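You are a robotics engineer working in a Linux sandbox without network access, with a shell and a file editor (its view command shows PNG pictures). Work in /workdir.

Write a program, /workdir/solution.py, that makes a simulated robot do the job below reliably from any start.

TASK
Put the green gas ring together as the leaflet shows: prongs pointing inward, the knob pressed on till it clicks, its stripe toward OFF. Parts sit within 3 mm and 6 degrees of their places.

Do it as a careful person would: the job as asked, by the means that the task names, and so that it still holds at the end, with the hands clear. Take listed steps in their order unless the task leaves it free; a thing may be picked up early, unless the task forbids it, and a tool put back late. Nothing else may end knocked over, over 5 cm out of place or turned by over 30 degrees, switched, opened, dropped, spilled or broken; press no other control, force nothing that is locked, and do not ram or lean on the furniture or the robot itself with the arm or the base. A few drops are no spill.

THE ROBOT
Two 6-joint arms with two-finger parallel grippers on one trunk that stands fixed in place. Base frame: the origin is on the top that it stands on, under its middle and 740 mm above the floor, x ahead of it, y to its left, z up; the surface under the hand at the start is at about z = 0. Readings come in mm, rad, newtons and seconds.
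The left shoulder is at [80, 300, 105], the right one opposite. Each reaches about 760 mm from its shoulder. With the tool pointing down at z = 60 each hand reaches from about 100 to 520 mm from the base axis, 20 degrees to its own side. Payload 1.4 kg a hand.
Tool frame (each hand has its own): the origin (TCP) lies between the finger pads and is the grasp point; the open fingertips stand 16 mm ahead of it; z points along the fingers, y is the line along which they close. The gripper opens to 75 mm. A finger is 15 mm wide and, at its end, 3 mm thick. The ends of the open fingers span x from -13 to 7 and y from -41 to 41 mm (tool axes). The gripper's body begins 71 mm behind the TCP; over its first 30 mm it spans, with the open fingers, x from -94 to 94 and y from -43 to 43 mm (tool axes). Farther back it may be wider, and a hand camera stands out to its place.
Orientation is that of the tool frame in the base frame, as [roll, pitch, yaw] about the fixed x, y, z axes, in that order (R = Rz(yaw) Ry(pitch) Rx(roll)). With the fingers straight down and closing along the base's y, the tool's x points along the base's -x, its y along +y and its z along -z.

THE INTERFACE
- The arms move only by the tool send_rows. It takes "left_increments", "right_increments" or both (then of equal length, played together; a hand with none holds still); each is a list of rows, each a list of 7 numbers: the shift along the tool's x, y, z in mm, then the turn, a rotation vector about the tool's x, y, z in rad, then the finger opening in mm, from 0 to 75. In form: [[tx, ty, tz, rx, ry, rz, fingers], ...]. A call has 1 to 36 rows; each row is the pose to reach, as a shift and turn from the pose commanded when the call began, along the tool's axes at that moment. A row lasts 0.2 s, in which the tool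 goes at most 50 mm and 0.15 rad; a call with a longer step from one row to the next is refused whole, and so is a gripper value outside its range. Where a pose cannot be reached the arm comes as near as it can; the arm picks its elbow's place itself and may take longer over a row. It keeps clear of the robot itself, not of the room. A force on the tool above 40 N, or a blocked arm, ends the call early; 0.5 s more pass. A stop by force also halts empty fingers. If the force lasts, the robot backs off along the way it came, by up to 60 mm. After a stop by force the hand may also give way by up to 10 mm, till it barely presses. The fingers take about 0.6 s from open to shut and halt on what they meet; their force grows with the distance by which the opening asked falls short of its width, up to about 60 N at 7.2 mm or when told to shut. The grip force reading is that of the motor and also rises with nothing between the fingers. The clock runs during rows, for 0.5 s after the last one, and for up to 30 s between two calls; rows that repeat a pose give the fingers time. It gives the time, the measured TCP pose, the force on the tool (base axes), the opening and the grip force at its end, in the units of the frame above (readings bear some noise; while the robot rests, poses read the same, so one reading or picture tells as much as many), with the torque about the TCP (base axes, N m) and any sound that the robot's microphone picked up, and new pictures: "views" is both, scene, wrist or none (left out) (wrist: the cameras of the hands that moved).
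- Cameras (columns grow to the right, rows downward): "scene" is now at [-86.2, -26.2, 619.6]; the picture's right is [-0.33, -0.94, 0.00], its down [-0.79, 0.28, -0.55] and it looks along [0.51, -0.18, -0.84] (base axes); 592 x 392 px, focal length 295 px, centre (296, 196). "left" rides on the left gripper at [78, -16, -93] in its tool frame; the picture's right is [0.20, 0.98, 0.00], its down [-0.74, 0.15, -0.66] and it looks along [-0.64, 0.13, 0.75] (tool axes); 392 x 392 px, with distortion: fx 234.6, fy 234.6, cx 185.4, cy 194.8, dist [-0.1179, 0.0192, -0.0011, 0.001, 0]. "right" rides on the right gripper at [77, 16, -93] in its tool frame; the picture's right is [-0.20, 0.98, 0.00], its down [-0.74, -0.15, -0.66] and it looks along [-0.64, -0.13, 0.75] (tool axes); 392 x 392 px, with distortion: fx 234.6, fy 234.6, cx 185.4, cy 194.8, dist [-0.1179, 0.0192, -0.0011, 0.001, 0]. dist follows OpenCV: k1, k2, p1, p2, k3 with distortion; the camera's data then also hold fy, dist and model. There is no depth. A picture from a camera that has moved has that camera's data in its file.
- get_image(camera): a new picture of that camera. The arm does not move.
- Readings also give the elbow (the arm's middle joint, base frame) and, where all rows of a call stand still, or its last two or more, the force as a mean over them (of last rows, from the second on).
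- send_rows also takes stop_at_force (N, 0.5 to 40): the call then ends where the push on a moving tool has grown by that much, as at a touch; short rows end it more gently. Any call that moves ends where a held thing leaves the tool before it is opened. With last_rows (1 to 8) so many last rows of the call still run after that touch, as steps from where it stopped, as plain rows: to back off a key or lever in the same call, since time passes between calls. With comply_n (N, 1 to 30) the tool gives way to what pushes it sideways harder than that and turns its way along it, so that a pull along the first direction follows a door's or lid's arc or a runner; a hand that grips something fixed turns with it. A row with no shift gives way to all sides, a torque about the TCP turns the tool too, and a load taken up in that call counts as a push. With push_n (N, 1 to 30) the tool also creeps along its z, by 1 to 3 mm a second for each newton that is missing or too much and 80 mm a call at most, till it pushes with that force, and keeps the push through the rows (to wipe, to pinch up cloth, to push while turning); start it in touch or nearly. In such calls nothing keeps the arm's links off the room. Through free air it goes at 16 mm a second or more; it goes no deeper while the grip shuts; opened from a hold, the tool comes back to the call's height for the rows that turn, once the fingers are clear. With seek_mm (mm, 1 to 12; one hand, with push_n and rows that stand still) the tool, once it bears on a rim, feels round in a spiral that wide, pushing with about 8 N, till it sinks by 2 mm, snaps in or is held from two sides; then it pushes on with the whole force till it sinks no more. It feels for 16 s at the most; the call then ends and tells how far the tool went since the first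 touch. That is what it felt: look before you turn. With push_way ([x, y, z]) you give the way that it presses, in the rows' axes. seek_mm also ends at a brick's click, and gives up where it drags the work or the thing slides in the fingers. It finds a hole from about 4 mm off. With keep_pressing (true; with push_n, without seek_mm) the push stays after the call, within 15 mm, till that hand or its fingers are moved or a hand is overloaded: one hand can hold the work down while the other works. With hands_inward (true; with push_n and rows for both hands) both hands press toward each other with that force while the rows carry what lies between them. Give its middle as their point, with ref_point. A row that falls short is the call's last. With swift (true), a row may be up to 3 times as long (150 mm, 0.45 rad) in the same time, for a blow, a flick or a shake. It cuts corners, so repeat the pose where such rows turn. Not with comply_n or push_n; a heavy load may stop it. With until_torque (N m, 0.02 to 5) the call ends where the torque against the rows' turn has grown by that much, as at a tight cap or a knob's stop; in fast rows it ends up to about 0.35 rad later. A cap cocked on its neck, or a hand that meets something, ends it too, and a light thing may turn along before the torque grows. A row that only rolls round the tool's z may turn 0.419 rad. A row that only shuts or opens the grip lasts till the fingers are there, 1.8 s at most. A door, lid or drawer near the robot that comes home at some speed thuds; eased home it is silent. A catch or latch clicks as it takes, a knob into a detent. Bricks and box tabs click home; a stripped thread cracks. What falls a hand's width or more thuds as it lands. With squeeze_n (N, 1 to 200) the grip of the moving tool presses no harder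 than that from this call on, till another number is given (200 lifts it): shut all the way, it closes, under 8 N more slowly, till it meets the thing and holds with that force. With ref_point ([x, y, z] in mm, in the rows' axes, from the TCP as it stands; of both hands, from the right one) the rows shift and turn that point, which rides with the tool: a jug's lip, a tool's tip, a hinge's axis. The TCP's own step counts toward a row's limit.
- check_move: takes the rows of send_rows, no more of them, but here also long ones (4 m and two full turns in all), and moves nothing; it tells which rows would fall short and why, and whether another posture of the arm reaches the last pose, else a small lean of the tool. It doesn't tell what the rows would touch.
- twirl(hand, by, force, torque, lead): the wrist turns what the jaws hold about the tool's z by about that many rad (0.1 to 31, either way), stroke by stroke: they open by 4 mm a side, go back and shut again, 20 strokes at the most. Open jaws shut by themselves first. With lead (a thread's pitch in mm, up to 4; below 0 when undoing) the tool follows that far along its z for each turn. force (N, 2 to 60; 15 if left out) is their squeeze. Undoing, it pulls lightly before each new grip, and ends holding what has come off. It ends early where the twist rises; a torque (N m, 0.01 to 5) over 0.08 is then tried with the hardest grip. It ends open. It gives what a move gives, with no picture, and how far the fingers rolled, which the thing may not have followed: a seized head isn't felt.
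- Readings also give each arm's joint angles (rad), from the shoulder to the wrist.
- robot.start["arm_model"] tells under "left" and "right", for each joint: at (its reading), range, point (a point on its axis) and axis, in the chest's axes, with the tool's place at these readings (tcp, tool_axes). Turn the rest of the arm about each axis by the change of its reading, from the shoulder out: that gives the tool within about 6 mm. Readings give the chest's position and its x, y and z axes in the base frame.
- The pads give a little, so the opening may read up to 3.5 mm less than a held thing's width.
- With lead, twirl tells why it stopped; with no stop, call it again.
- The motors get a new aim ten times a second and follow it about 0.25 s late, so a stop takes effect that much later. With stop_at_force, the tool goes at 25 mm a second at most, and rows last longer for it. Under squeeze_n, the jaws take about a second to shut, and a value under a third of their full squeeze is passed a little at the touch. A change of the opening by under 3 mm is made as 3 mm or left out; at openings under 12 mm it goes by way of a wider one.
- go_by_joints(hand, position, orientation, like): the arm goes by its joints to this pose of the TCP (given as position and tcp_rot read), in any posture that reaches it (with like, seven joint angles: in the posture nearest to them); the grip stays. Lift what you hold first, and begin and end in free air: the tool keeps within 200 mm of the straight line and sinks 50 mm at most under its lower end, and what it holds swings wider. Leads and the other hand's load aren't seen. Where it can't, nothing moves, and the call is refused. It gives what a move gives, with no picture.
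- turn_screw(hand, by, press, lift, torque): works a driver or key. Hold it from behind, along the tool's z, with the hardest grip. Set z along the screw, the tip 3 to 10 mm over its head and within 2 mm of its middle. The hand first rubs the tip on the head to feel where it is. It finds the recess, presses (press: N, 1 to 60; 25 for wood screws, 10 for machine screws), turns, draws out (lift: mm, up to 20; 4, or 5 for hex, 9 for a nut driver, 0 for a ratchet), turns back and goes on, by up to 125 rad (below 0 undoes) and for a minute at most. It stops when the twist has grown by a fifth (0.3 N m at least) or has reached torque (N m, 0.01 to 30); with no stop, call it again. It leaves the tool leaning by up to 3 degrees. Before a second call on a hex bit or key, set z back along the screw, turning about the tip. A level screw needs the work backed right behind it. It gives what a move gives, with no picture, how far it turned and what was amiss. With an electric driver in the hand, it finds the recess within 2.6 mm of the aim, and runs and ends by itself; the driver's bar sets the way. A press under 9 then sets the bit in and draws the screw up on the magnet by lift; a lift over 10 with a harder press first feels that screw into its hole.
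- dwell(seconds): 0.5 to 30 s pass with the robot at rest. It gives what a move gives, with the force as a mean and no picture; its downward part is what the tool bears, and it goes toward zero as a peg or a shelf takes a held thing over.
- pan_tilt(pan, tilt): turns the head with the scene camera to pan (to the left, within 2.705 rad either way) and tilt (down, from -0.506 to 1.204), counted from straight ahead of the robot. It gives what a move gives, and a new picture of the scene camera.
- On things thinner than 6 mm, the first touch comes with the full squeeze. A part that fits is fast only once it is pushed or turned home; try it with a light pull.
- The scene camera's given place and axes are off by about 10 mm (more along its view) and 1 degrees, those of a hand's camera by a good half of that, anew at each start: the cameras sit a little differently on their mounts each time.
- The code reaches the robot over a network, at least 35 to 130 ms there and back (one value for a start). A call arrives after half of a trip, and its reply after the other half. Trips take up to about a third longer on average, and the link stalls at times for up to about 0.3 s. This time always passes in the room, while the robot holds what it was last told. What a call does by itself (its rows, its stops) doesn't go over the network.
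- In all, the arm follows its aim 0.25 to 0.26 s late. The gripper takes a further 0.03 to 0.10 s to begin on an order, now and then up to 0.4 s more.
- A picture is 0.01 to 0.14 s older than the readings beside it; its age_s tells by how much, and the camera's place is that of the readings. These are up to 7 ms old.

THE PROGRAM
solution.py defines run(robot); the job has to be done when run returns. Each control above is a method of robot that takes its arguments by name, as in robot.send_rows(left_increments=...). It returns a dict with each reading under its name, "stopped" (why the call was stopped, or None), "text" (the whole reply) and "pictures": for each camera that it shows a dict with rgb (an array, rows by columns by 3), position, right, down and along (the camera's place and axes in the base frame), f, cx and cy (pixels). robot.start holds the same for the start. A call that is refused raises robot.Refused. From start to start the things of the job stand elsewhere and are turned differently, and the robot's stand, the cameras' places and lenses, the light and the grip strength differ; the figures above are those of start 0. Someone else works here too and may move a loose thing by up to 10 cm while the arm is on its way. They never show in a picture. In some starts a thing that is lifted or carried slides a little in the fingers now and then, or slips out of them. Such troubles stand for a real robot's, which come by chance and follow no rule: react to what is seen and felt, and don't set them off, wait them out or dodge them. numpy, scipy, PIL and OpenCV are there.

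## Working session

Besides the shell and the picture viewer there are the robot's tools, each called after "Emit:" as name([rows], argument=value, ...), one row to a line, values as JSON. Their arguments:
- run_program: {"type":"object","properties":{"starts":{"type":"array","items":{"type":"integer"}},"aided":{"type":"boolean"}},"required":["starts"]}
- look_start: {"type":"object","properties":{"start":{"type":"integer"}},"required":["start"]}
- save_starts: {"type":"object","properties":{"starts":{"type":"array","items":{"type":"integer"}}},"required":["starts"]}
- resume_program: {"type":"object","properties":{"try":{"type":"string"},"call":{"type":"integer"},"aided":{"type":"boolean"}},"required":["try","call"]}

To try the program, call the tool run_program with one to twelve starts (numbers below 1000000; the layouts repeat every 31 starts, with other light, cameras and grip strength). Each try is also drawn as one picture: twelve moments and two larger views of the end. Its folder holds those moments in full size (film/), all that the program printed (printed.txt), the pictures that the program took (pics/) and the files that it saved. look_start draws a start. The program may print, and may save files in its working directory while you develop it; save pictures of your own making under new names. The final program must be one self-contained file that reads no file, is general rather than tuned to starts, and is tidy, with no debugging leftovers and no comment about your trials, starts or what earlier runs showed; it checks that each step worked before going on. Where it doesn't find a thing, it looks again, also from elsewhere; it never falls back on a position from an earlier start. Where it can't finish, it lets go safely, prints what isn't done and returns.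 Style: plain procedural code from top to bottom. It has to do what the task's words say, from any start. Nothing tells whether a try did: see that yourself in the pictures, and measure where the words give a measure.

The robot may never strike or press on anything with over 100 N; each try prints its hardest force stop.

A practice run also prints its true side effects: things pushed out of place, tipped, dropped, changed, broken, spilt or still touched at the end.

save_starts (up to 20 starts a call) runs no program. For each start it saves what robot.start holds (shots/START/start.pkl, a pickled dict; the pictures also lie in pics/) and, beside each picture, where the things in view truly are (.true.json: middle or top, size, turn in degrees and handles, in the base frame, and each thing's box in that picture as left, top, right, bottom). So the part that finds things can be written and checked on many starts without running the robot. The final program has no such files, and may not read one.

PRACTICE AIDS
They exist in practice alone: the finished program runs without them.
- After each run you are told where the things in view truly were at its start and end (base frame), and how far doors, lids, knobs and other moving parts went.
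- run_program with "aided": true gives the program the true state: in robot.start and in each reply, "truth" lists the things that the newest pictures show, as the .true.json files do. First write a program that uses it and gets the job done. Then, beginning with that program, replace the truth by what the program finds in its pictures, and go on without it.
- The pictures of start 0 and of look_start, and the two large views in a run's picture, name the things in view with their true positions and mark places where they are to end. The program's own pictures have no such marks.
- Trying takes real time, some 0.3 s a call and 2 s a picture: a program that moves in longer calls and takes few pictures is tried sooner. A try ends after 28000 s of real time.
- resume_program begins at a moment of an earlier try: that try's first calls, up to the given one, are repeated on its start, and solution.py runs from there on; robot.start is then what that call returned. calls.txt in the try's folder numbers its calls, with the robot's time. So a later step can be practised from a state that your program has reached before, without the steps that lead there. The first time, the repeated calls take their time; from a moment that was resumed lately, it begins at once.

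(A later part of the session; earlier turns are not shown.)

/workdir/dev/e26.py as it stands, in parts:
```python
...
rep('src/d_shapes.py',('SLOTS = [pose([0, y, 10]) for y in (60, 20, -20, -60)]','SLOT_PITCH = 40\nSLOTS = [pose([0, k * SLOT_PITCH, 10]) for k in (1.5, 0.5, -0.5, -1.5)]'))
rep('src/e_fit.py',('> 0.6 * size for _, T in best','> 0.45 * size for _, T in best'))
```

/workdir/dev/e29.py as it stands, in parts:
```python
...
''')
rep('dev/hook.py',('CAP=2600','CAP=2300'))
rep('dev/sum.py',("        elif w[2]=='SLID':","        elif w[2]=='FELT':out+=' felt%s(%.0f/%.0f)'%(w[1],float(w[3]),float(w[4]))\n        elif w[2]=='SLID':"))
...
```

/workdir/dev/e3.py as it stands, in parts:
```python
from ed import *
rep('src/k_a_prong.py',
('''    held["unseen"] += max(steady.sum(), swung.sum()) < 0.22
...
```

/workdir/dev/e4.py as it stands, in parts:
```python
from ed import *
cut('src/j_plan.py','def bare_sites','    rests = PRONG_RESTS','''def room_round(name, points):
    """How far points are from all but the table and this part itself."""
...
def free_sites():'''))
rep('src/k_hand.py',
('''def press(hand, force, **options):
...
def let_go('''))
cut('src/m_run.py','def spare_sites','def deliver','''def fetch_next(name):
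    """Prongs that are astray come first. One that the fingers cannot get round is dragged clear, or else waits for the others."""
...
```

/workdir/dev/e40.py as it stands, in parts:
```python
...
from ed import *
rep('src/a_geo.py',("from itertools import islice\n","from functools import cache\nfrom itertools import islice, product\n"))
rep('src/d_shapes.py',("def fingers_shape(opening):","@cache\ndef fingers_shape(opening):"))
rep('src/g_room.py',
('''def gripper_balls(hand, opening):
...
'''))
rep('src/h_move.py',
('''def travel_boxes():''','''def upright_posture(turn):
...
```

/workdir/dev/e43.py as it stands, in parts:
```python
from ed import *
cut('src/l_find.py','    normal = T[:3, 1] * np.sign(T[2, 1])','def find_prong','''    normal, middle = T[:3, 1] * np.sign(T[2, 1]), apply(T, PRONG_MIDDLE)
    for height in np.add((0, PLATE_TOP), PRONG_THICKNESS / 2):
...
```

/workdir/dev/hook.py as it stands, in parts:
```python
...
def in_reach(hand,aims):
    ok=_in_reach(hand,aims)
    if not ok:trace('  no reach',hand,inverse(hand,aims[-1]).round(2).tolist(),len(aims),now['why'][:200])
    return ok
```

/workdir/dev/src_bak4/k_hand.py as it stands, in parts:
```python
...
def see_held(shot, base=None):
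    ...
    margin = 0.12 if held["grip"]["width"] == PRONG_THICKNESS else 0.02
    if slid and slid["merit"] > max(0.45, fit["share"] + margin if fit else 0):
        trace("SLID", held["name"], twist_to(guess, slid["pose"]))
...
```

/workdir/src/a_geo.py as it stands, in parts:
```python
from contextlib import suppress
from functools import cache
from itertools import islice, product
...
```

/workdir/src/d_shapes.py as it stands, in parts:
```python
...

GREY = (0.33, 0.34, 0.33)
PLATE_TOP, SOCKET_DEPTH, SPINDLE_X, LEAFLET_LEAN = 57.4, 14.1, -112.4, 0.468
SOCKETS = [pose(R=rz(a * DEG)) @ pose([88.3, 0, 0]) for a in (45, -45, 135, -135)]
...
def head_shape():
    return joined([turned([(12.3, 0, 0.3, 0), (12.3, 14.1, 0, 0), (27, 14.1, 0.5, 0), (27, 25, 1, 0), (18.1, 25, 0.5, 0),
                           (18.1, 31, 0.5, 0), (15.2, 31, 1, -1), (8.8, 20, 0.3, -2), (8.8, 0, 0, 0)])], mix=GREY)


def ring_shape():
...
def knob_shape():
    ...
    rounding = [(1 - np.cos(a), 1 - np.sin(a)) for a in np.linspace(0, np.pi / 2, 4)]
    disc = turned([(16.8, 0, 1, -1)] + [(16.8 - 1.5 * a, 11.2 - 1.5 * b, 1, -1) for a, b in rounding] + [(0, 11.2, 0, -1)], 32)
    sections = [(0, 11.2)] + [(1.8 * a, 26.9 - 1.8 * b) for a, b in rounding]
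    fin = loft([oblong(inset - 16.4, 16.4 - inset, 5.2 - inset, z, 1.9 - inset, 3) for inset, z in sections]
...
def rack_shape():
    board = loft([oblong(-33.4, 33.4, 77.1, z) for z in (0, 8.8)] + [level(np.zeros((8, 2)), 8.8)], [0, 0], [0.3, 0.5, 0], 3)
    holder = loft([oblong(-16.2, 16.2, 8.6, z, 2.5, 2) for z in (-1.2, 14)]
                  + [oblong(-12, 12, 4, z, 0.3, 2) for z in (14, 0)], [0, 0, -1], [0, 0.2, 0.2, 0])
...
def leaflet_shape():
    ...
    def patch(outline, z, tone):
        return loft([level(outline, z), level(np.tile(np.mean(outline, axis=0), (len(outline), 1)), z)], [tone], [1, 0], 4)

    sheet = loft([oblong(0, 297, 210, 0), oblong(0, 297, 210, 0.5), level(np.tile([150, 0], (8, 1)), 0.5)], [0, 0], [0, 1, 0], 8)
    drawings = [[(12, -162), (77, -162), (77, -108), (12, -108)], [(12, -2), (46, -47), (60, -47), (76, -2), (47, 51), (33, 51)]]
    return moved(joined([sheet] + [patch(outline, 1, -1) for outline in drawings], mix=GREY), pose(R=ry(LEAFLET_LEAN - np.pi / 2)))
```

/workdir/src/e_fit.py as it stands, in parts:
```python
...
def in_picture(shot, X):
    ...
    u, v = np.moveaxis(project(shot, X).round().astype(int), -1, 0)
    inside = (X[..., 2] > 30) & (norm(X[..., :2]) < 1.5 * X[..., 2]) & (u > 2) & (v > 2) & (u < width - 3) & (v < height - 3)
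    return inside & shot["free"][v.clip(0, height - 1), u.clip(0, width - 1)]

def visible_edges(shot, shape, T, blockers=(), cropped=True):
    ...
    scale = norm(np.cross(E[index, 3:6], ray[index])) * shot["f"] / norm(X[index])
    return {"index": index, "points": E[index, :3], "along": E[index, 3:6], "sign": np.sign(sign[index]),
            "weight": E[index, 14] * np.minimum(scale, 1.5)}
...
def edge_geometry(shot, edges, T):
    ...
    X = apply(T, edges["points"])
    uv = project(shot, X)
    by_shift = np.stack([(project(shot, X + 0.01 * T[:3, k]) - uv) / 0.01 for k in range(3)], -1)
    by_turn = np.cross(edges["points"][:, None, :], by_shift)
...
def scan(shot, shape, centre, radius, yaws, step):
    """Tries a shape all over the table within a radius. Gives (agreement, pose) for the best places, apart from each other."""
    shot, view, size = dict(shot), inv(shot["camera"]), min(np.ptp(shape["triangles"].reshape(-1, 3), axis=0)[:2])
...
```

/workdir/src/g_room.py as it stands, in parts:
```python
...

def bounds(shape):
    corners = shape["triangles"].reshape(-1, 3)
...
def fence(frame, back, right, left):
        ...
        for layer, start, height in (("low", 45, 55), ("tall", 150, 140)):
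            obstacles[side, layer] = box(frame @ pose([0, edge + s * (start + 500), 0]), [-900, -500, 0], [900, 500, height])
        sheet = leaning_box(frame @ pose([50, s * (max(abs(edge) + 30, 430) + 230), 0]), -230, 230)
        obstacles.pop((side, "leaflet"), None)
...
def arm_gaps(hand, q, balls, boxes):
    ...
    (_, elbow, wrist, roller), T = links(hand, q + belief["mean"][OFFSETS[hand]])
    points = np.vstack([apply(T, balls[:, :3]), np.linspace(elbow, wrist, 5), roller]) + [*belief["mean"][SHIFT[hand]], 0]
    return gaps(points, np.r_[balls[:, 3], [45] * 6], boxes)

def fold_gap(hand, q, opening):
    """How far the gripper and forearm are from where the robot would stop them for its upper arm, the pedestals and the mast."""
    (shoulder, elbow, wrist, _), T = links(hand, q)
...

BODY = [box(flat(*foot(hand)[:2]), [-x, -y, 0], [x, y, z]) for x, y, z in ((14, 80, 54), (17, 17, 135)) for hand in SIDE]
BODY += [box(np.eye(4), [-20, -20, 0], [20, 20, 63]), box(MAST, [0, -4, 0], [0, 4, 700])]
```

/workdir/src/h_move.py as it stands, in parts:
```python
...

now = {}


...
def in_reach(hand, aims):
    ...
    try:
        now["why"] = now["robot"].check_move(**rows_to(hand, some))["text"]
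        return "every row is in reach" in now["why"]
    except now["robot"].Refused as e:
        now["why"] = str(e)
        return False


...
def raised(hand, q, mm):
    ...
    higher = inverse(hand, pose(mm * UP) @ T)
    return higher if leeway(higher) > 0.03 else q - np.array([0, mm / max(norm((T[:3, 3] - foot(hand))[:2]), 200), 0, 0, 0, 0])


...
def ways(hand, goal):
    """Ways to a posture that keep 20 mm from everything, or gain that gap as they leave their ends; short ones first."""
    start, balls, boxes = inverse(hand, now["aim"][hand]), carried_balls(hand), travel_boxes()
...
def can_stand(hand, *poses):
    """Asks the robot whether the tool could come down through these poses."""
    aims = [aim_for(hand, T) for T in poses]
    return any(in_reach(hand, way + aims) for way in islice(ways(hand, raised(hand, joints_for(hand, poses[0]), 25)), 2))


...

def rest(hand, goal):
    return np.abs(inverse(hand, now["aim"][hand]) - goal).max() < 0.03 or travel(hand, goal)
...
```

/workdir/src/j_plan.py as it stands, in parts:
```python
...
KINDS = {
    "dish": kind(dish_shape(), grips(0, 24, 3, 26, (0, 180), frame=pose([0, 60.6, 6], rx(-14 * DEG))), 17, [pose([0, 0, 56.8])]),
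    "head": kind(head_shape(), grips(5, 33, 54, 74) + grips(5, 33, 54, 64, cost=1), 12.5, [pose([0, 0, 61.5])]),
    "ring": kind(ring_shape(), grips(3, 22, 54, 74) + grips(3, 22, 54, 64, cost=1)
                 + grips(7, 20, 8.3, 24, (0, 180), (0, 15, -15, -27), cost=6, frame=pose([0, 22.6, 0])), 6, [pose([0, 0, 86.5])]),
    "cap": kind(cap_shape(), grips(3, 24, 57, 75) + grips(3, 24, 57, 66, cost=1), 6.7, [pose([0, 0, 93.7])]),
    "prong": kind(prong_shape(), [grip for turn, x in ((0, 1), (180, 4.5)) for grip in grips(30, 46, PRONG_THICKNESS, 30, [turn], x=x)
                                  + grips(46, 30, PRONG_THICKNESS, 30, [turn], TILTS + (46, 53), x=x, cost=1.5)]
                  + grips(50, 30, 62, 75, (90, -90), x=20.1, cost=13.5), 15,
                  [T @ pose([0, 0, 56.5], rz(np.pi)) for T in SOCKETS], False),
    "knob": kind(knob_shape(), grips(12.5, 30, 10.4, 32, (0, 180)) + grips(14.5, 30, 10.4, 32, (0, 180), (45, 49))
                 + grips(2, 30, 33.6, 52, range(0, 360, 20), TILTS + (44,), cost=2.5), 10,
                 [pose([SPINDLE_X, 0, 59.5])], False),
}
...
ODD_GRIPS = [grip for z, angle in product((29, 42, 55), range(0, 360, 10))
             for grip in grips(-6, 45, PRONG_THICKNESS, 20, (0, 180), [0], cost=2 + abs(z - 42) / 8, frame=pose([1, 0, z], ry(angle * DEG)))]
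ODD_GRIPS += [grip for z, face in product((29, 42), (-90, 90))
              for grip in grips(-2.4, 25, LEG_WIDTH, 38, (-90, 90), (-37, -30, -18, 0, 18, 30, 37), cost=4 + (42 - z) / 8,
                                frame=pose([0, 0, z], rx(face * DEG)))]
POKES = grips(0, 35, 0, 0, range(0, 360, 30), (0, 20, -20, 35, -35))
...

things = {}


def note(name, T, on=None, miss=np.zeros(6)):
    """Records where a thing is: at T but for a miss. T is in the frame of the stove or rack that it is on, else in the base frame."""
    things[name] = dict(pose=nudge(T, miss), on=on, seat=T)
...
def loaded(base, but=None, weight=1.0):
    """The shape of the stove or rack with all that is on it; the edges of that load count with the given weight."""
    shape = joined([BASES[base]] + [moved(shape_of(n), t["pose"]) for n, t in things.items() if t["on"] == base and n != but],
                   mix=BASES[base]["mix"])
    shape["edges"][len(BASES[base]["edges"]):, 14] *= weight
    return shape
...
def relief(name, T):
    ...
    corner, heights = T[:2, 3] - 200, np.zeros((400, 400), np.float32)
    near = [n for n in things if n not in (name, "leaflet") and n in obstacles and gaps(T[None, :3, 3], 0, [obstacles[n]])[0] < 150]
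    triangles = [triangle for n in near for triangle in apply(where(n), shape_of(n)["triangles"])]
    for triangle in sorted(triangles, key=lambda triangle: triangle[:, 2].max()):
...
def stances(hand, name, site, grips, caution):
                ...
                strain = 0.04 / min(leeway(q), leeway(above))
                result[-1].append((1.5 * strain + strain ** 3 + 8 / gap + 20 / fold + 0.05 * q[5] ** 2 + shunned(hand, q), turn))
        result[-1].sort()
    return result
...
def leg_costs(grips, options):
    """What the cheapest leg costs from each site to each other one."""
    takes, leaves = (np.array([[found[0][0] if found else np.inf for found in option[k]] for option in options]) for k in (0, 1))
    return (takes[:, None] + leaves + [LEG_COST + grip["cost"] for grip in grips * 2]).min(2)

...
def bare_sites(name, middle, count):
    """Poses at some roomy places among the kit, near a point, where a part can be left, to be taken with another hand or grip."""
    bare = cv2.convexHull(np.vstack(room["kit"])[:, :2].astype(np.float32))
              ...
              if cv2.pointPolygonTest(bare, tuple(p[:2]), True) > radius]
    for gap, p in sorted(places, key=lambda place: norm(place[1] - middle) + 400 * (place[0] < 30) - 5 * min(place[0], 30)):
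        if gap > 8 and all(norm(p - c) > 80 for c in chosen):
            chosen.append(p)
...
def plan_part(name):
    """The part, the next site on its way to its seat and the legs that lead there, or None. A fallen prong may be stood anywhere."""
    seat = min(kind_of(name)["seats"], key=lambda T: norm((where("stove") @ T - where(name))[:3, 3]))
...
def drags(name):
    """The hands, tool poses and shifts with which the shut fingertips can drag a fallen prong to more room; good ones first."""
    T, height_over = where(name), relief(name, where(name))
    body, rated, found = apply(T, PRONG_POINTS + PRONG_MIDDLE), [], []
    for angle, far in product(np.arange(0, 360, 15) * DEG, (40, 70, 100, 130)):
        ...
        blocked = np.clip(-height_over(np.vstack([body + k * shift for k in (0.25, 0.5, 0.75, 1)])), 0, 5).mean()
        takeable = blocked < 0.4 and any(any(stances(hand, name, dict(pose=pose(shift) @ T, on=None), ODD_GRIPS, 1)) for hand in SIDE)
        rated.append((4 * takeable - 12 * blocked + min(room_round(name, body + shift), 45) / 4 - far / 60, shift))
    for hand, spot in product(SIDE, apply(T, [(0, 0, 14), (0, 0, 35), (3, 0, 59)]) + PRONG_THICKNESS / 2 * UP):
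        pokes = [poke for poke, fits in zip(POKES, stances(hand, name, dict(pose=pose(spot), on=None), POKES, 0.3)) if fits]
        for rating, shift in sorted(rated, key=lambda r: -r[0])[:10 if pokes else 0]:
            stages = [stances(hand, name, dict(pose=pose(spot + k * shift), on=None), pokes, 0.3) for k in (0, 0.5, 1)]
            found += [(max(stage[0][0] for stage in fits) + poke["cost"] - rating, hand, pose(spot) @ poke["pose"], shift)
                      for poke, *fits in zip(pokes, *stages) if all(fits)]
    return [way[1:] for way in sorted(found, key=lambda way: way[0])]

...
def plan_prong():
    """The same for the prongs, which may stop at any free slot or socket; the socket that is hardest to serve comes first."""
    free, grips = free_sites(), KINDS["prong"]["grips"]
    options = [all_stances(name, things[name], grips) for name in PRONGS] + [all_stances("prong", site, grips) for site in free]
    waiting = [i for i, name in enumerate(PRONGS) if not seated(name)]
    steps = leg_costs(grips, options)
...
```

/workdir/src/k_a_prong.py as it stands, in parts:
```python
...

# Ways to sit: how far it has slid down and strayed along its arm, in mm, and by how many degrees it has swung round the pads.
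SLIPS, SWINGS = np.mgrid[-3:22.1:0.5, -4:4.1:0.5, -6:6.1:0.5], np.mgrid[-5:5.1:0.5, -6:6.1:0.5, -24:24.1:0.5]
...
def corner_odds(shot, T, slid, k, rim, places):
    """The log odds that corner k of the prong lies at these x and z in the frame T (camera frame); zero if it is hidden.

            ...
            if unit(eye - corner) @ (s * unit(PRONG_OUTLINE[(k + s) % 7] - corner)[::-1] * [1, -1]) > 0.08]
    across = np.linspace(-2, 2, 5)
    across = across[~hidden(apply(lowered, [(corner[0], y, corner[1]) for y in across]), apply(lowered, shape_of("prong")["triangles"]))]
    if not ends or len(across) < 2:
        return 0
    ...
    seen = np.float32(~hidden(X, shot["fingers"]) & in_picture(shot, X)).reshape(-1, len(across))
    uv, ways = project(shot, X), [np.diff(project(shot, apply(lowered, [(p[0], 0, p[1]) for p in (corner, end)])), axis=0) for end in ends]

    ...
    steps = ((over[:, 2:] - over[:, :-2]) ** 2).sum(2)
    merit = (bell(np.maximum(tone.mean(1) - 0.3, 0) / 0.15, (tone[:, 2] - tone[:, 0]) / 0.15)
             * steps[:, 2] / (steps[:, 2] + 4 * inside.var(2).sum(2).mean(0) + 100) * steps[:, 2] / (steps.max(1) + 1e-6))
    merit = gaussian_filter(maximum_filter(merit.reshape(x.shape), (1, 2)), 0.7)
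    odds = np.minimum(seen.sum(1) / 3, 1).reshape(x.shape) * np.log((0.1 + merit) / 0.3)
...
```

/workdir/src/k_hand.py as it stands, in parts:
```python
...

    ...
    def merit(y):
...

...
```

```bash
cd /workdir; python3 dev/build.py >/dev/null; cp solution.py /tmp/before.py; cat > /tmp/e2.py <<'E'
exec(open('dev/ed.py').read())
rep('src/d_shapes.py',
('''    return joined([turned([(12.3, 0, 0.3, 0), (12.3, 14.1, 0, 0), (27, 14.1, 0.5, 0), (27, 25, 1, 0), (18.1, 25, 0.5, 0),
                           (18.1, 31, 0.5, 0), (15.2, 31, 1, -1), (8.8, 20, 0.3, -2), (8.8, 0, 0, 0)])], mix=GREY)
''','''    return joined([turned([(12.3, 0, 0.3, 0), (12.3, 14.1, 0, 0), (27, 14.1, 0.5, 0), (27, 25, 1, 0),
                           (18.1, 25, 0.5, 0), (18.1, 31, 0.5, 0), (15.2, 31, 1, -1), (8.8, 20, 0.3, -2),
                           (8.8, 0, 0, 0)])], mix=GREY)
'''),
('''for a, b in rounding] + [(0, 11.2, 0, -1)], 32)''','''for a, b in rounding]
                  + [(0, 11.2, 0, -1)], 32)'''),
('''[level(np.zeros((8, 2)), 8.8)], [0, 0], [0.3, 0.5, 0], 3)''','''[level(np.zeros((8, 2)), 8.8)],
                 [0, 0], [0.3, 0.5, 0], 3)'''),
('''        return loft([level(outline, z), level(np.tile(np.mean(outline, axis=0), (len(outline), 1)), z)], [tone], [1, 0], 4)
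''','''        middle = np.tile(np.mean(outline, axis=0), (len(outline), 1))
        return loft([level(outline, z), level(middle, z)], [tone], [1, 0], 4)
'''),
('''level(np.tile([150, 0], (8, 1)), 0.5)], [0, 0], [0, 1, 0], 8)''','''level(np.tile([150, 0], (8, 1)), 0.5)],
                 [0, 0], [0, 1, 0], 8)'''),
('''(12, -108)], [(12, -2)''','''(12, -108)],
                [(12, -2)'''),
('''    return moved(joined([sheet] + [patch(outline, 1, -1) for outline in drawings], mix=GREY), pose(R=ry(LEAFLET_LEAN - np.pi / 2)))
''','''    lying = joined([sheet] + [patch(outline, 1, -1) for outline in drawings], mix=GREY)
    return moved(lying, pose(R=ry(LEAFLET_LEAN - np.pi / 2)))
'''),
('''GREY = (0.33, 0.34, 0.33)
''','''# A shape's mix is the blend of red, green and blue in which its edges show best.
GREY = (0.33, 0.34, 0.33)
'''))
rep('src/e_fit.py',
('''    inside = (X[..., 2] > 30) & (norm(X[..., :2]) < 1.5 * X[..., 2]) & (u > 2) & (v > 2) & (u < width - 3) & (v < height - 3)
    return inside & shot''','''    ahead = (X[..., 2] > 30) & (norm(X[..., :2]) < 1.5 * X[..., 2])
    inside = (u > 2) & (v > 2) & (u < width - 3) & (v < height - 3)
    return ahead & inside & shot'''),
('''Gives (agreement, pose) for the best places, apart from each other."""''','''Gives (agreement, pose) for the best unlike places."""'''),
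('''{"index": index, "points"''','''{"points"'''))
rep('src/g_room.py',
('''            obstacles[side, layer] = box(frame @ pose([0, edge + s * (start + 500), 0]), [-900, -500, 0], [900, 500, height])
''','''            middle = frame @ pose([0, edge + s * (start + 500), 0])
            obstacles[side, layer] = box(middle, [-900, -500, 0], [900, 500, height])
'''),
('''    points = np.vstack([apply(T, balls[:, :3]), np.linspace(elbow, wrist, 5), roller]) + [*belief["mean"][SHIFT[hand]], 0]
    return gaps(points, np.r_''','''    points = np.vstack([apply(T, balls[:, :3]), np.linspace(elbow, wrist, 5), roller])
    return gaps(points + [*belief["mean"][SHIFT[hand]], 0], np.r_'''),
('''from where the robot would stop them for its upper arm, the pedestals and the mast."""''','''from where the robot would stop them for its own upper arm and body."""'''),
('''

BODY = [box(flat(*foot(hand)[:2]), [-x, -y, 0], [x, y, z]) for x, y, z in ((14, 80, 54), (17, 17, 135)) for hand in SIDE]
BODY += [box(np.eye(4), [-20, -20, 0], [20, 20, 63]), box(MAST, [0, -4, 0], [0, 4, 700])]
''',''),
('''def bounds(shape):''','''BODY = [box(flat(*foot(hand)[:2]), [-x, -y, 0], [x, y, z])
        for x, y, z in ((14, 80, 54), (17, 17, 135)) for hand in SIDE]
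BODY += [box(np.eye(4), [-20, -20, 0], [20, 20, 63]), box(MAST, [0, -4, 0], [0, 4, 700])]


def bounds(shape):'''))
rep('src/h_move.py',
('''    return higher if leeway(higher) > 0.03 else q - np.array([0, mm / max(norm((T[:3, 3] - foot(hand))[:2]), 200), 0, 0, 0, 0])
''','''    lever = max(norm((T[:3, 3] - foot(hand))[:2]), 200)
    return higher if leeway(higher) > 0.03 else q - np.array([0, mm / lever, 0, 0, 0, 0])
'''),
('''    if hand in now["held"]:
        balls += [shape_balls(now["held"][hand]["shape"], now["held"][hand]["pose"] @ pose(-slid * UP)) for slid in (0, 12)]
''','''    if held := now["held"].get(hand):
        balls += [shape_balls(held["shape"], held["pose"] @ pose(-slid * UP)) for slid in (0, 12)]
'''),
('''or gain that gap as they leave their ends; short ones first."""''','''or gain that gap away from their ends; short ones first."""'''),
('''    aims = [aim_for(hand, T) for T in poses]
    return any(in_reach(hand, way + aims) for way in islice(ways(hand, raised(hand, joints_for(hand, poses[0]), 25)), 2))
''','''    aims, above = [aim_for(hand, T) for T in poses], raised(hand, joints_for(hand, poses[0]), 25)
    return any(in_reach(hand, way + aims) for way in islice(ways(hand, above), 2))
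'''),
('''        now["why"] = now["robot"].check_move(**rows_to(hand, some))["text"]
        return "every row is in reach" in now["why"]
    except now["robot"].Refused as e:
        now["why"] = str(e)
        return False
''','''        return "every row is in reach" in now["robot"].check_move(**rows_to(hand, some))["text"]
    except now["robot"].Refused:
        return False
'''),
('''now = {}
''','''# The state of the job; see begin().
now = {}
'''))
rep('dev/hook.py',(",now['why'][:200])",")"))
rep('src/j_plan.py',
('''frame=pose([0, 60.6, 6], rx(-14 * DEG))), 17, [pose([0, 0, 56.8])]),''','''frame=pose([0, 60.6, 6], rx(-14 * DEG))),
                 17, [pose([0, 0, 56.8])]),'''),
('''frame=pose([0, 22.6, 0])), 6, [pose([0, 0, 86.5])]),''','''frame=pose([0, 22.6, 0])),
                 6, [pose([0, 0, 86.5])]),'''),
('''    "prong": kind(prong_shape(), [grip for turn, x in ((0, 1), (180, 4.5)) for grip in grips(30, 46, PRONG_THICKNESS, 30, [turn], x=x)
                                  + grips(46, 30, PRONG_THICKNESS, 30, [turn], TILTS + (46, 53), x=x, cost=1.5)]
                  + grips(50, 30, 62, 75, (90, -90), x=20.1, cost=13.5), 15,
                  [T @''','''    "prong": kind(prong_shape(), [grip for turn, x in ((0, 1), (180, 4.5))
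                                  for grip in grips(30, 46, PRONG_THICKNESS, 30, [turn], x=x)
                                  + grips(46, 30, PRONG_THICKNESS, 30, [turn], TILTS + (46, 53), x=x, cost=1.5)]
                  + grips(50, 30, 62, 75, (90, -90), x=20.1, cost=13.5),
                  15, [T @'''),
('''cost=2.5), 10,
                 [pose([SPINDLE_X''','''cost=2.5),
                 10, [pose([SPINDLE_X'''),
('''cost=2 + abs(z - 42) / 8, frame=''','''cost=2 + abs(z - 42) / 8,
                               frame='''),
('''(-37, -30, -18, 0, 18, 30, 37), cost=4 + (42 - z) / 8,
                                frame=''','''(-37, -30, -18, 0, 18, 30, 37),
                                cost=4 + (42 - z) / 8, frame='''),
('''"""Records where a thing is: at T but for a miss. T is in the frame of the stove or rack that it is on, else in the base frame."""''',
 '''"""Records a thing at T but for a miss. T is in the frame of the stove or rack that it is on, else the base's."""'''),
('''    shape = joined([BASES[base]] + [moved(shape_of(n), t["pose"]) for n, t in things.items() if t["on"] == base and n != but],
                   mix=BASES[base]["mix"])
''','''    load = [moved(shape_of(n), t["pose"]) for n, t in things.items() if t["on"] == base and n != but]
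    shape = joined([BASES[base]] + load, mix=BASES[base]["mix"])
'''),
('''if n not in (name, "leaflet") and n in obstacles and gaps(T''','''if n not in (name, "leaflet") and n in obstacles
            and gaps(T'''),
('''                result[-1].append((1.5 * strain + strain ** 3 + 8 / gap + 20 / fold + 0.05 * q[5] ** 2 + shunned(hand, q), turn))
''','''                cost = 1.5 * strain + strain ** 3 + 8 / gap + 20 / fold + 0.05 * q[5] ** 2 + shunned(hand, q)
                result[-1].append((cost, turn))
'''),
('''for option in options]) for k in (0, 1))''','''for option in options])
                     for k in (0, 1))'''),
('''"""Poses at some roomy places among the kit, near a point, where a part can be left, to be taken with another hand or grip."""''',
 '''"""Sites at some roomy places among the kit, near a point, where a part can be left for another hand or grip."""'''),
('''    for gap, p in sorted(places, key=lambda place: norm(place[1] - middle) + 400 * (place[0] < 30) - 5 * min(place[0], 30)):
''','''    places.sort(key=lambda place: norm(place[1] - middle) + 400 * (place[0] < 30) - 5 * min(place[0], 30))
    for gap, p in places:
'''),
('''that lead there, or None. A fallen prong may be stood anywhere."""''','''that lead there; or None.

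    A fallen prong may be stood in any free slot or socket.
    """'''),
('''"""The hands, tool poses and shifts with which the shut fingertips can drag a fallen prong to more room; good ones first."""''',
 '''"""The hands, tool poses and shifts with which shut fingertips can drag a fallen prong clear; good ones first."""'''),
('''        takeable = blocked < 0.4 and any(any(stances(hand, name, dict(pose=pose(shift) @ T, on=None), ODD_GRIPS, 1)) for hand in SIDE)
''','''        takeable = blocked < 0.4 and any(any(loose_stances(hand, pose(shift) @ T, ODD_GRIPS, 1)) for hand in SIDE)
'''),
('''    T, height_over = where(name), relief(name, where(name))
    body, rated''','''    def loose_stances(hand, T, grips, caution):
        return stances(hand, name, dict(pose=T, on=None), grips, caution)

    T, height_over = where(name), relief(name, where(name))
    body, rated'''),
('''zip(POKES, stances(hand, name, dict(pose=pose(spot), on=None), POKES, 0.3))''','''zip(POKES, loose_stances(hand, pose(spot), POKES, 0.3))'''),
('''[stances(hand, name, dict(pose=pose(spot + k * shift), on=None), pokes, 0.3) for''','''[loose_stances(hand, pose(spot + k * shift), pokes, 0.3) for'''),
('''            found += [(max(stage[0][0] for stage in fits) + poke["cost"] - rating, hand, pose(spot) @ poke["pose"], shift)
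                      for poke, *fits in zip(pokes, *stages) if all(fits)]
''','''            for poke, *fits in zip(pokes, *stages):
                if all(fits):
                    cost = max(stage[0][0] for stage in fits) + poke["cost"] - rating
                    found.append((cost, hand, pose(spot) @ poke["pose"], shift))
'''),
('''"""The same for the prongs, which may stop at any free slot or socket; the socket that is hardest to serve comes first."""''',
 '''"""As plan_part for the prongs, which may stop at any free slot or socket; the hardest socket is served first."""'''),
('''for name in PRONGS] + [all_stances("prong", site, grips) for site in free]''','''for name in PRONGS]
    options += [all_stances("prong", site, grips) for site in free]'''),
('''things = {}
''','''# The site of each thing that has been found: its pose, and what it is on (the stove, the rack or None).
things = {}
'''))
rep('src/k_a_prong.py',
('''# Ways to sit: how far it has slid down and strayed along its arm, in mm, and by how many degrees it has swung round the pads.''',
 '''# Ways to sit: how many mm it has slid down and strayed along its arm, and how many degrees it has swung round the pads.'''),
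('''"""The log odds that corner k of the prong lies at these x and z in the frame T (camera frame); zero if it is hidden.''',
 '''"""The log odds that corner k of the prong lies at these x and z in the frame T (camera frame); zero if hidden.'''),
('''    across = np.linspace(-2, 2, 5)
    across = across[~hidden(apply(lowered, [(corner[0], y, corner[1]) for y in across]), apply(lowered, shape_of("prong")["triangles"]))]
''','''    across, body = np.linspace(-2, 2, 5), apply(lowered, shape_of("prong")["triangles"])
    across = across[~hidden(apply(lowered, [(corner[0], y, corner[1]) for y in across]), body)]
'''),
('''    uv, ways = project(shot, X), [np.diff(''','''    uv = project(shot, X)
    ways = [np.diff('''),
('''    merit = (bell(np.maximum(tone.mean(1) - 0.3, 0) / 0.15, (tone[:, 2] - tone[:, 0]) / 0.15)
             * steps[:, 2] / (steps[:, 2] + 4 * inside.var(2).sum(2).mean(0) + 100) * steps[:, 2] / (steps.max(1) + 1e-6))
''','''    merit = (bell(np.maximum(tone.mean(1) - 0.3, 0) / 0.15, (tone[:, 2] - tone[:, 0]) / 0.15)
             * steps[:, 2] / (steps[:, 2] + 4 * inside.var(2).sum(2).mean(0) + 100)
             * steps[:, 2] / (steps.max(1) + 1e-6))
'''),
('''smooth=smooth, iron=np''','''smooth=smooth,
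                iron=np'''),
('''"""Takes a prong of known length to have swung if the picture speaks clearly for that, and counts pictures that fit nothing."""''',
 '''"""Takes a prong of known length to have swung if the picture clearly says so; counts pictures that fit nothing."""'''),
('''    priors = bell(SWINGS[0] / 1.5, SWINGS[1], SWINGS[2] / 1.5), bell(SWINGS[0] / 1.8, SWINGS[1] / 2, SWINGS[2] / 12) * (abs(SWINGS[2]) > 4)
''','''    priors = (bell(SWINGS[0] / 1.5, SWINGS[1], SWINGS[2] / 1.5),
              bell(SWINGS[0] / 1.8, SWINGS[1] / 2, SWINGS[2] / 12) * (abs(SWINGS[2]) > 4))
'''),
('''over a seat (camera frame). What has been felt there outweighs pictures."""''','''over a seat (camera frame). What was felt outweighs pictures."""'''))
rep('src/k_hand.py',
('''        aims.append(forward(hand, q - (-1) ** i * strength * swing * np.clip(fold_gap(hand, q, span(hand)) / 15, 0.4, 1)))
''','''        swing *= np.clip(fold_gap(hand, q, span(hand)) / 15, 0.4, 1)
        aims.append(forward(hand, q - (-1) ** i * strength * swing))
'''),
('''"""Brings a point of the tool to its place at T with a dying shiver, and learns the sag. False if it stays far off."""''',
 '''"""Brings a point of the tool to its place at T with a dying shiver and learns the sag. False if it stays off."""'''),
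('''        fit = locate(shot, loaded("rack"), inv(camera_of(shot)) @ T @ pose([0, y, 0]), spread(6, 6, 4, 1, 1, 2.5), tries=2)
''','''        guess = inv(camera_of(shot)) @ T @ pose([0, y, 0])
        fit = locate(shot, loaded("rack"), guess, spread(6, 6, 4, 1, 1, 2.5), tries=2)
'''),
('''as this picture shows it. If that is ill known, its own edges have to show clearly."""''','''as this picture shows it. If ill known, its own edges have to show clearly."""'''),
('''"""Fits the held part where it was in the fingers and farther off; it has slid if that explains the picture better."""''',
 '''"""Fits the held part where it was in the fingers and farther off; it has slid if that fits the picture better.

    For a prong that must be much better, since a plate looks nearly the same face on when it tilts.
    """'''),
('''    fit, slid = (locate(shot, held["shape"], inv(mount(hand)) @ held["pose"], covariance, blockers) for covariance in (doubt, wide))
''','''    guess, margin = inv(mount(hand)) @ held["pose"], 0.15 if held["name"] in PRONGS else 0.03
    fit, slid = (locate(shot, held["shape"], guess, covariance, blockers) for covariance in (doubt, wide))
'''),
('''fit["share"] + 0.03 if fit else 0)''','''fit["share"] + margin if fit else 0)'''),
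('''        held.update(pose=mount(hand) @ fit["pose"], doubt=np.linalg.inv(np.linalg.inv(doubt) + 0.5 * fit["information"]))
''','''        held["pose"] = mount(hand) @ fit["pose"]
        held["doubt"] = np.linalg.inv(np.linalg.inv(doubt) + 0.5 * fit["information"])
'''),
('''        elif not travel(hand, raised(hand, joints_for(hand, near), 35), [aim_for(hand, T) for T in (near, inward @ hold)]):
''','''        elif not travel_over(hand, 35, near, inward @ hold):
'''),
('''        if travel(hand, raised(hand, joints_for(hand, near), 25), [aim_for(hand, T) for T in (near, hold)]):
''','''        if travel_over(hand, 25, near, hold):
'''),
('''        if travel(hand, raised(hand, joints_for(hand, near), 35), [aim_for(hand, T) for T in (near, hold, pose(shift) @ hold)]):
''','''        if travel_over(hand, 35, near, hold, pose(shift) @ hold):
'''),
('''                                    slid=0.0, sure=True, felt=False, looks=0, unseen=0, loosened=0.0 if source["on"] else 8.0)
    held["doubt"] = in_fingers(held, 1.2, 1.5)
''','''                                    slid=0.0, sure=True, felt=False, looks=0, unseen=0)
    held.update(doubt=in_fingers(held, 1.2, 1.5), loosened=0.0 if source["on"] else 8.0)
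'''),
('''"""Whether a prong has slid far or no longer shows where it should, so that it may have swung right round in the fingers."""''',
 '''"""Whether a prong has slid far or no longer shows where it should, so that it may have swung right round."""'''),
('''"""Shivers the held part from one point in the seat's frame to another; gives how far from the seat the readings have it."""''',
 '''"""Shivers the held part between two points in the seat's frame; gives its twist from the seat by the readings."""'''),
('''        held.update(pose=held["gripped"] @ pose(-slid * UP), felt=True, looks=0, loosened=held["loosened"] + max(slid, 0))
''','''        held.update(pose=held["gripped"] @ pose(-slid * UP), felt=True, looks=0)
        held["loosened"] += max(slid, 0)
'''),
('''        elif abs(miss[2] - low) < 4 and norm(miss[:2]) < 1.2 + 0.3 * look and norm(miss[3:] * [1, 1, 0.5]) < (0.7 + 0.2 * look) * DEG:
''','''        elif (abs(miss[2] - low) < 4 and norm(miss[:2]) < 1.2 + 0.3 * look
              and norm(miss[3:] * [1, 1, 0.5]) < (0.7 + 0.2 * look) * DEG):
'''),
('''with the shut fingertips pressed on it. False if there is no way to do that."""''','''with the shut fingertips pressed on it. False if there is no way to."""'''),
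('''"""Shivers the part into its seat, and presses the knob till it clicks. False if it stays on the rim or does not click."""''',
 '''"""Shivers the part into its seat; the knob is pressed. False if it stays on the rim or the knob does not click."""'''),
('''    fit = locate(shot, shape_of(name), base @ site["pose"], spread(2, 2, 3, 3, 3, 0.1 if kind_of(name)["round"] else 4), blockers)
''','''    shape, seat = shape_of(name), base @ site["pose"]
    fit = locate(shot, shape, seat, spread(2, 2, 3, 3, 3, 0.1 if kind_of(name)["round"] else 4), blockers)
'''),
('''locate(shot, shape_of(name), base @ site["pose"] @ WEDGED,''','''locate(shot, shape, seat @ WEDGED,'''),
('''twist_to(base @ site["pose"], fit["pose"])''','''twist_to(seat, fit["pose"])'''))
rep('src/h_move.py',('''def rest(hand, goal):''','''def travel_over(hand, mm, *poses):
    """Goes to that far over the first of these poses, if the tool can then come down through them."""
    return travel(hand, raised(hand, joints_for(hand, poses[0]), mm), [aim_for(hand, T) for T in poses])


def rest(hand, goal):'''))
rep('src/l_find.py',
('''"""Pictures of the whole table from the hands and the head, with the arms folded, each time another way, and then upright."""''',
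 '''"""Pictures of the whole table from hands and head, with the arms folded, each time another way, then upright."""'''),
('''"""The stove's fit in a picture from the head, or None. It is sought near what looks green, or all over the table."""''',
 '''"""The stove's fit in a picture, or None. It is sought near what looks green, or all over the table."""'''),
('''    fits = [fit for shot in shots if (fit := stove_in(shot, False))] or [fit for shot in shots if (fit := stove_in(shot, True))]
''','''    fits = ([fit for shot in shots if (fit := stove_in(shot, False))]
            or [fit for shot in shots if (fit := stove_in(shot, True))])
'''),
('''    stove, found = where("stove"), []
''','''    behind, yaws, found = apply(where("stove"), [190, 0, 0]), yaw_of(where("stove")) + np.arange(-18, 19, 3) * DEG, []
'''),
('''apply(stove, [190, 0, 0]), 190, yaw_of(stove) + np.arange(-18, 19, 3) * DEG, 6)''','''behind, 190, yaws, 6)'''),
('''circle(radius_of(name), 0, 8)) for name in things''','''circle(radius_of(name), 0, 8))
                    for name in things'''),
('''                rating = fit["share"] * shown(shot, shape, fit)
                found.append((rating - (unlikeness(shot, name, fit["pose"]) if name in LOOKS else 0), name, fit["place"]))
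''','''                unlike = unlikeness(shot, name, fit["pose"]) if name in LOOKS else 0
                found.append((fit["share"] * shown(shot, shape, fit) - unlike, name, fit["place"]))
'''),
('''(eye[2] - z) for hand in SIDE for z in (150, 350)]''','''(eye[2] - z)
                     for hand in SIDE for z in (150, 350)]'''),
('''"""1 where a picture is about as dark and colourless as the fingers, 0 where a known thing explains that, else -1."""''',
 '''"""1 where a picture is as dark and colourless as the fingers, 0 where a known thing explains that, else -1."""'''),
('''            total += (0.3 + facing) * np.maximum(iron_at(shot, cv2.GaussianBlur(iron, (0, 0), blur), points).mean(1), -0.5)
''','''            cover = iron_at(shot, cv2.GaussianBlur(iron, (0, 0), blur), points).mean(1)
            total += (0.3 + facing) * np.maximum(cover, -0.5)
'''),
('''        fits = [locate(shot, shape, inv(shot["camera"]) @ T, spread(*[size] * 6), [apply(inv(shot["camera"]), stove)], 3)
                for shot in shots]
''','''        fits = [locate(shot, shape, view @ T, spread(*[size] * 6), [apply(view, stove)], 3)
                for shot, view in zip(shots, views)]
'''),
('''    T = T @ pose(PRONG_MIDDLE)
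''','''    T, views = T @ pose(PRONG_MIDDLE), [inv(shot["camera"]) for shot in shots]
'''))
rep('src/m_run.py',
('''    now.update({"robot": robot, "reading": robot.start, "aim": {}, "held": {}, "calibrated": set(), "setbacks": 0,
                "opening": {hand: 75.0 for hand in SIDE}, "sag": {hand: np.zeros(6) for hand in SIDE},
                "lost": {"stove", "leaflet", "rack", *LOOKS}, "last place": {}, "searched": set(), "looks": 0, "surveys": 0,
                "failures": [], "stance": None, "amiss": set(), "snaps": 0, "caution": 1.0})
''','''    now.update({
        "robot": robot,
        "reading": robot.start,
        "aim": {},                                      # the pose that each hand was last sent to
        "opening": {hand: 75.0 for hand in SIDE},       # and the opening
        "sag": {hand: np.zeros(6) for hand in SIDE},    # how far the joints stay behind their aim
        "calibrated": set(),
        "held": {},
        "lost": {"stove", "leaflet", "rack", *LOOKS},   # things that have to be found
        "searched": set(),
        "last place": {},
        "amiss": set(),                                 # parts on the stove that do not sit right
        "stance": None,                                 # the hand and posture of the step under way
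        "failures": [],                                 # those of steps that have failed
        "caution": 1.0,                                 # scales the margins that a grip must keep
        "looks": 0, "surveys": 0, "snaps": 0, "setbacks": 0})
'''),
('''"""Prongs that are astray come first. One that the fingers cannot get round is dragged clear, or else waits for the others."""''',
 '''"""Parts that are astray come first. A prong that the fingers cannot get round is dragged clear, or else waits."""'''),
('''    held = now["held"][hand]
    for count in (4, 24):
        rated = [(found[0][0], site) for site in bare_sites(held["name"], tool(hand)[:3, 3], count)
                 for found in stances(hand, held["name"], site, [dict(held["grip"], pose=inv(held["pose"]))], 0) if found]
''','''    held = now["held"][hand]
    name, grip = held["name"], dict(held["grip"], pose=inv(held["pose"]))
    for count in (4, 24):
        rated = [(found[0][0], site) for site in bare_sites(name, tool(hand)[:3, 3], count)
                 for found in stances(hand, name, site, [grip], 0) if found]
'''))
rep('src/a_geo.py',('''from contextlib import suppress
''','''"""Puts the gas ring together: drip dish, burner head, flame ring, cap, four prongs and the knob, in that order.

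Each thing is a small model whose edges are fitted to the pictures. The head's camera suggests where things lie, and
the hands' cameras measure them; since the joints' readings are off, their errors are learnt from the same pictures.
A part is gripped, lined up over its seat by sight, let in with a shiver against the joints' friction, and checked.
After a setback the program looks again and goes on from what it finds. run() is at the end.
"""

from contextlib import suppress
'''))
E
python3 /tmp/e2.py; cd src; awk 'length>120 && !/trace\(/ {print FILENAME":"FNR": "$0}' *.py
cat > ../dev/final.py <<'E'
import glob,re
s=''.join(open(f).read() for f in sorted(glob.glob('/workdir/src/*.py')))
s=''.join(l for l in s.splitlines(True) if not l.lstrip().startswith('trace('))
assert 'trace' not in s
s=s.rstrip('\n')+'\n'
compile(s,'solution.py','exec');open('/workdir/solution.py','w').write(s);print(len(s.splitlines()),'lines')
E
cd ../dev; python3 final.py; python3 lint.py; awk 'length>120' ../solution.py | wc -l; python3 - <<'E'
import re
s=open('/workdir/solution.py').read()
print([s[m.start()-40:m.end()+30] for m in re.finditer(r'\n{4,}',s)])
print([s[m.start()-40:m.end()+30] for m in re.finditer(r'[^\n]\n{1,2}(def |class |@cache|# -----)',s) if not s[:m.start()+1].endswith(('@cache','-----')) and not s[:m.start()+1].rsplit('\n',1)[1].startswith('#')])
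E
```

```text
2444 lines
unused ['run']
0
[]
['m scipy.spatial.transform import Rotation\n\n# -----------------------------------']
```

```bash
cd /workdir/dev; export OMP_NUM_THREADS=1 OPENBLAS_NUM_THREADS=1; cat v0.py; python3 build.py hook.py t5.py; python3 q66.py 2>&1 | cut -c1-130 | head -8; cat > q68.py <<'E'
exec(open('v0.py').read())
import pickle
L=pickle.load(open('../runs/034_start218/log.pkl','rb'));S=L['shots']
state('034_start218',4)
shots=[]
for i in (106,107,108):
    s=dict(S[i]['shot']);s['camera']=camera_of(s);s.pop('n',None);shots.append(s)
c=outlined_prongs(shots,np.array([90.,640,0]));print([ (round(m,2),T[:3,3]) for m,T in (measured_prong(shots,T) for T in c[:2])])
sv=[dict(x['shot']) for x in S[:6]]
for s in sv:s.pop('n',None)
print(find_leaflet(sv,25),where('leaflet')[:2,3]);print([(round(r,2),n) for r,n,T in spot(sv[0],list(LOOKS),where('stove')[:3,3],560)])
print(raised('left',np.array([0,0.4,1.3,1.4,1.5,0]),30), plan_prong()[0] if all(p in things for p in PRONGS) else None, len(bare_sites('cap',np.array([300,300,0.]),8)))
E
python3 q68.py; python3 final.py; python3 lint.py; cp -r ../src src_bak13
```

```text
import pickle,time,glob
for f in sorted(glob.glob('/workdir/src/*.py')): exec(compile(open(f).read(),f,'exec'))
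from data import load,save,grid,ortho
def trace(*a):pass
np.set_printoptions(precision=2, suppress=True, linewidth=200)
def draw(shot,items,sc=3,box=None):
    im=cv2.resize(shot['rgb'],None,fx=sc,fy=sc,interpolation=cv2.INTER_CUBIC)
    for it in items:
        shape,T=it[:2]
        if len(it)>3 and it[3] is not None:shot=dict(shot,free=np.unpackbits(it[3])[:shot['free'].size].reshape(shot['free'].shape)>0)
        e=visible_edges(shot,shape,T,it[2] if len(it)>2 else ())
        if not len(e['points']):continue
        uv=project(shot,apply(T,e['points']))
        for (u,v),s in zip(uv,e['sign']):
            cv2.circle(im,(int(round((u+.5)*sc-.5)),int(round((v+.5)*sc-.5))),1 if sc>2 else 0,(255,0,0) if s else (0,255,0),-1)
    if box is not None: im=im[max(0,int(box[1]*sc)):int(box[3]*sc),max(0,int(box[0]*sc)):int(box[2]*sc)]
    return np.ascontiguousarray(im)
def ba(build,P,free,obs,reaches=(3,3,2,2,1.5,1.5),pw=0.05,verbose=True):
    """obs: dicts with shot,T,guess,prior,blockers(optional),group(optional: shared object pose given C cam pose)"""
    P={k:v+(np.random.rand()*.01 if k in free else 0) for k,v in P.items()}
    for reach in reaches:
        M=build(P);dM=[]
        for k in free:
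            for e in (1e-4,-1e-4):
                M2=build({**P,k:P[k]+e})
                if M2['edges'].shape==M['edges'].shape:break
            dM.append((M2['edges'][:,:3]-M['edges'][:,:3])/e)
        dM=np.stack(dM,-1);n=len(free)
        Z=[]
        for o in obs:
            e=visible_edges(o['shot'],M,o['T'],o.get('blockers',()))
            if len(e['index'])<10:continue
            off,clear,J=match_edges(o['shot'],M,e,o['T'],reach)
            Jp=(J[:,:3,None]*dM[e['index']]).sum(1)
            Z.append([o,off,clear*e['weight'],J,Jp,np.zeros(6),e['weight'].sum()])
        dp=np.zeros(n)
        for it in range(4):
            H=np.eye(n)*pw;g=np.zeros(n);tmp=[];sh=[]
            for z in Z:
                o,off,c,J,Jp,st,am=z
                miss=off-J@st-Jp@dp;w=c/(1+(miss/(.4*reach))**2)**2
                A=np.linalg.inv((J.T*w)@J+o['prior']);B=(J.T*w)@Jp;b=(J.T*w)@off+o['prior']@twist_to(o['T'],o['guess'])
                H+=(Jp.T*w)@Jp-B.T@A@B;g+=(Jp.T*w)@off-B.T@A@b;tmp.append((A,B,b))
                o['share']=(c*np.exp(-.5*(miss/.7)**2)).sum()/am;sh.append(o['share'])
                o['info']=(J.T*w)@J
            dp=np.linalg.solve(H,g)
            for z,(A,B,b) in zip(Z,tmp):z[5]=A@(b-B@dp)
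        for z in Z:z[0]['T']=nudge(z[0]['T'],z[5])
        for k,d in zip(free,dp):P[k]+=d
        if verbose:print(reach,'share %.3f'%np.mean(sh),'max step %.2f'%abs(dp).max())
    sd=np.sqrt(np.diag(np.linalg.inv(H)))
    print(', '.join(f'{k}={P[k]:.2f}({s:.2f})' for k,s in zip(free,sd)))
    return P
def scatter(x,y,c=None,title='',W=520,H=400):
    x,y=np.asarray(x,float),np.asarray(y,float);im=np.full((H,W,3),255,np.uint8)
    c=np.zeros(len(x)) if c is None else np.asarray(c,float)
    col=cv2.applyColorMap((255*(c-c.min())/(np.ptp(c)+1e-9)).astype(np.uint8)[:,None],cv2.COLORMAP_JET)[:,0,::-1]
    X=lambda v:int(50+(W-60)*(v-x.min())/(np.ptp(x)+1e-9));Y=lambda v:int(H-25-(H-50)*(v-y.min())/(np.ptp(y)+1e-9))
    for k in np.linspace(0,1,6):
        u,v=x.min()+k*np.ptp(x),y.min()+k*np.ptp(y)
        cv2.line(im,(X(u),25),(X(u),H-25),(225,)*3);cv2.line(im,(50,Y(v)),(W-10,Y(v)),(225,)*3)
        cv2.putText(im,'%.3g'%u,(X(u)-25,H-8),0,.4,(0,0,0));cv2.putText(im,'%.3g'%v,(2,Y(v)),0,.4,(0,0,0))
    for a,b,k in zip(x,y,col):cv2.circle(im,(X(a),Y(b)),2,tuple(map(int,k)),-1)
    cv2.putText(im,title+' c %.3g..%.3g'%(c.min(),c.max()),(50,15),0,.5,(0,0,0));return im

def state(run,k=0):
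    S=pickle.load(open(f'/workdir/runs/{run}/log.pkl','rb'))['log'][k]
    for n in ('things','obstacles','belief','now','room'):globals()[n].clear();globals()[n].update(S[n])
    if len(belief['mean'])==36:
        P=np.eye(40)*1e-6;P[:36,:36]=belief['covariance'];belief.update(mean=np.r_[belief['mean'],0,0,0,0],covariance=P)
    print(S['why'])
2543 lines
the prong 0 does not go into its place
7 [array([ 249., -106.,    0.]), array([ 234., -112.,    0.]), array([220., -77.,   0.]), array([214., -92.,   0.]), array([ 220.,
lost sight of the prong 2
None 24.038256645202637
93 33.754664182662964 [374.68 406.12   3.  ] [324.49 546.51] [365.83 283.32]
left [388.51 408.31  22.  ] [ 0.  0. -1.] [-0.87  0.5 ] [-38.64 -10.35   0.  ] 12.579432392001525
left [388.51 408.31  22.  ] [ 0.  0. -1.] [-1.  0.] [-38.64 -10.35   0.  ] 12.579432392001525
left [409.25 411.6   22.  ] [ 0.  0. -1.] [-1.  0.] [-38.64 -10.35   0.  ] 12.579432392001525
the prong 2 does not go into its place
[(np.float64(0.83), array([126.7 , 652.78,   5.77])), (np.float64(0.83), array([126.7 , 652.78,   5.78]))]
2444 lines
unused ['run']
Traceback (most recent call last):
  File "/workdir/dev/q68.py", line 11, in <module>
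    print(find_leaflet(sv,25),where('leaflet')[:2,3]);print([(round(r,2),n) for r,n,T in spot(sv[0],list(LOOKS),where('stove')[:3,3],560)])
          ~~~~~~~~~~~~^^^^^^^
  File "/workdir/src/l_find.py", line 152, in find_leaflet
    shot = apart_from(shot, [name for name in things if name in obstacles and name != "leaflet"])
  File "/workdir/src/l_find.py", line 144, in apart_from
    covers = [covered(shot, shape_of(name), inv(shot["camera"]) @ where(name), 2) for name in names]
                                                ~~~~^^^^^^^^^^
KeyError: 'camera'
```

```bash
cd /workdir/dev; export OMP_NUM_THREADS=1 OPENBLAS_NUM_THREADS=1; sed -i "s/for x in S\[:6\]\]/for x in S[:9] if 'camera' in x['shot']]/" q68.py; python3 q68.py; head -12 ../solution.py; grep -c trace ../solution.py
```

```text
the prong 2 does not go into its place
[(np.float64(0.83), array([126.7 , 652.78,   5.77])), (np.float64(0.83), array([126.7 , 652.78,   5.78]))]
True [513.75 549.59]
[(np.float64(0.88), 'ring'), (np.float64(0.62), 'cap'), (np.float64(0.56), 'knob'), (np.float64(0.48), 'head'), (np.float64(0.37), 'head'), (np.float64(0.32), 'knob')]
[0.   0.31 1.3  1.4  1.5  0.  ] None 8
"""Puts the gas ring together: drip dish, burner head, flame ring, cap, four prongs and the knob, in that order.

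Each thing is a small model whose edges are fitted to the pictures. The head's camera suggests where things lie, and
the hands' cameras measure them; since the joints' readings are off, their errors are learnt from the same pictures.
A part is gripped, lined up over its seat by sight, let in with a shiver against the joints' friction, and checked.
After a setback the program looks again and goes on from what it finds. run() is at the end.
"""

from contextlib import suppress
from functools import cache
from itertools import islice, product

0
```

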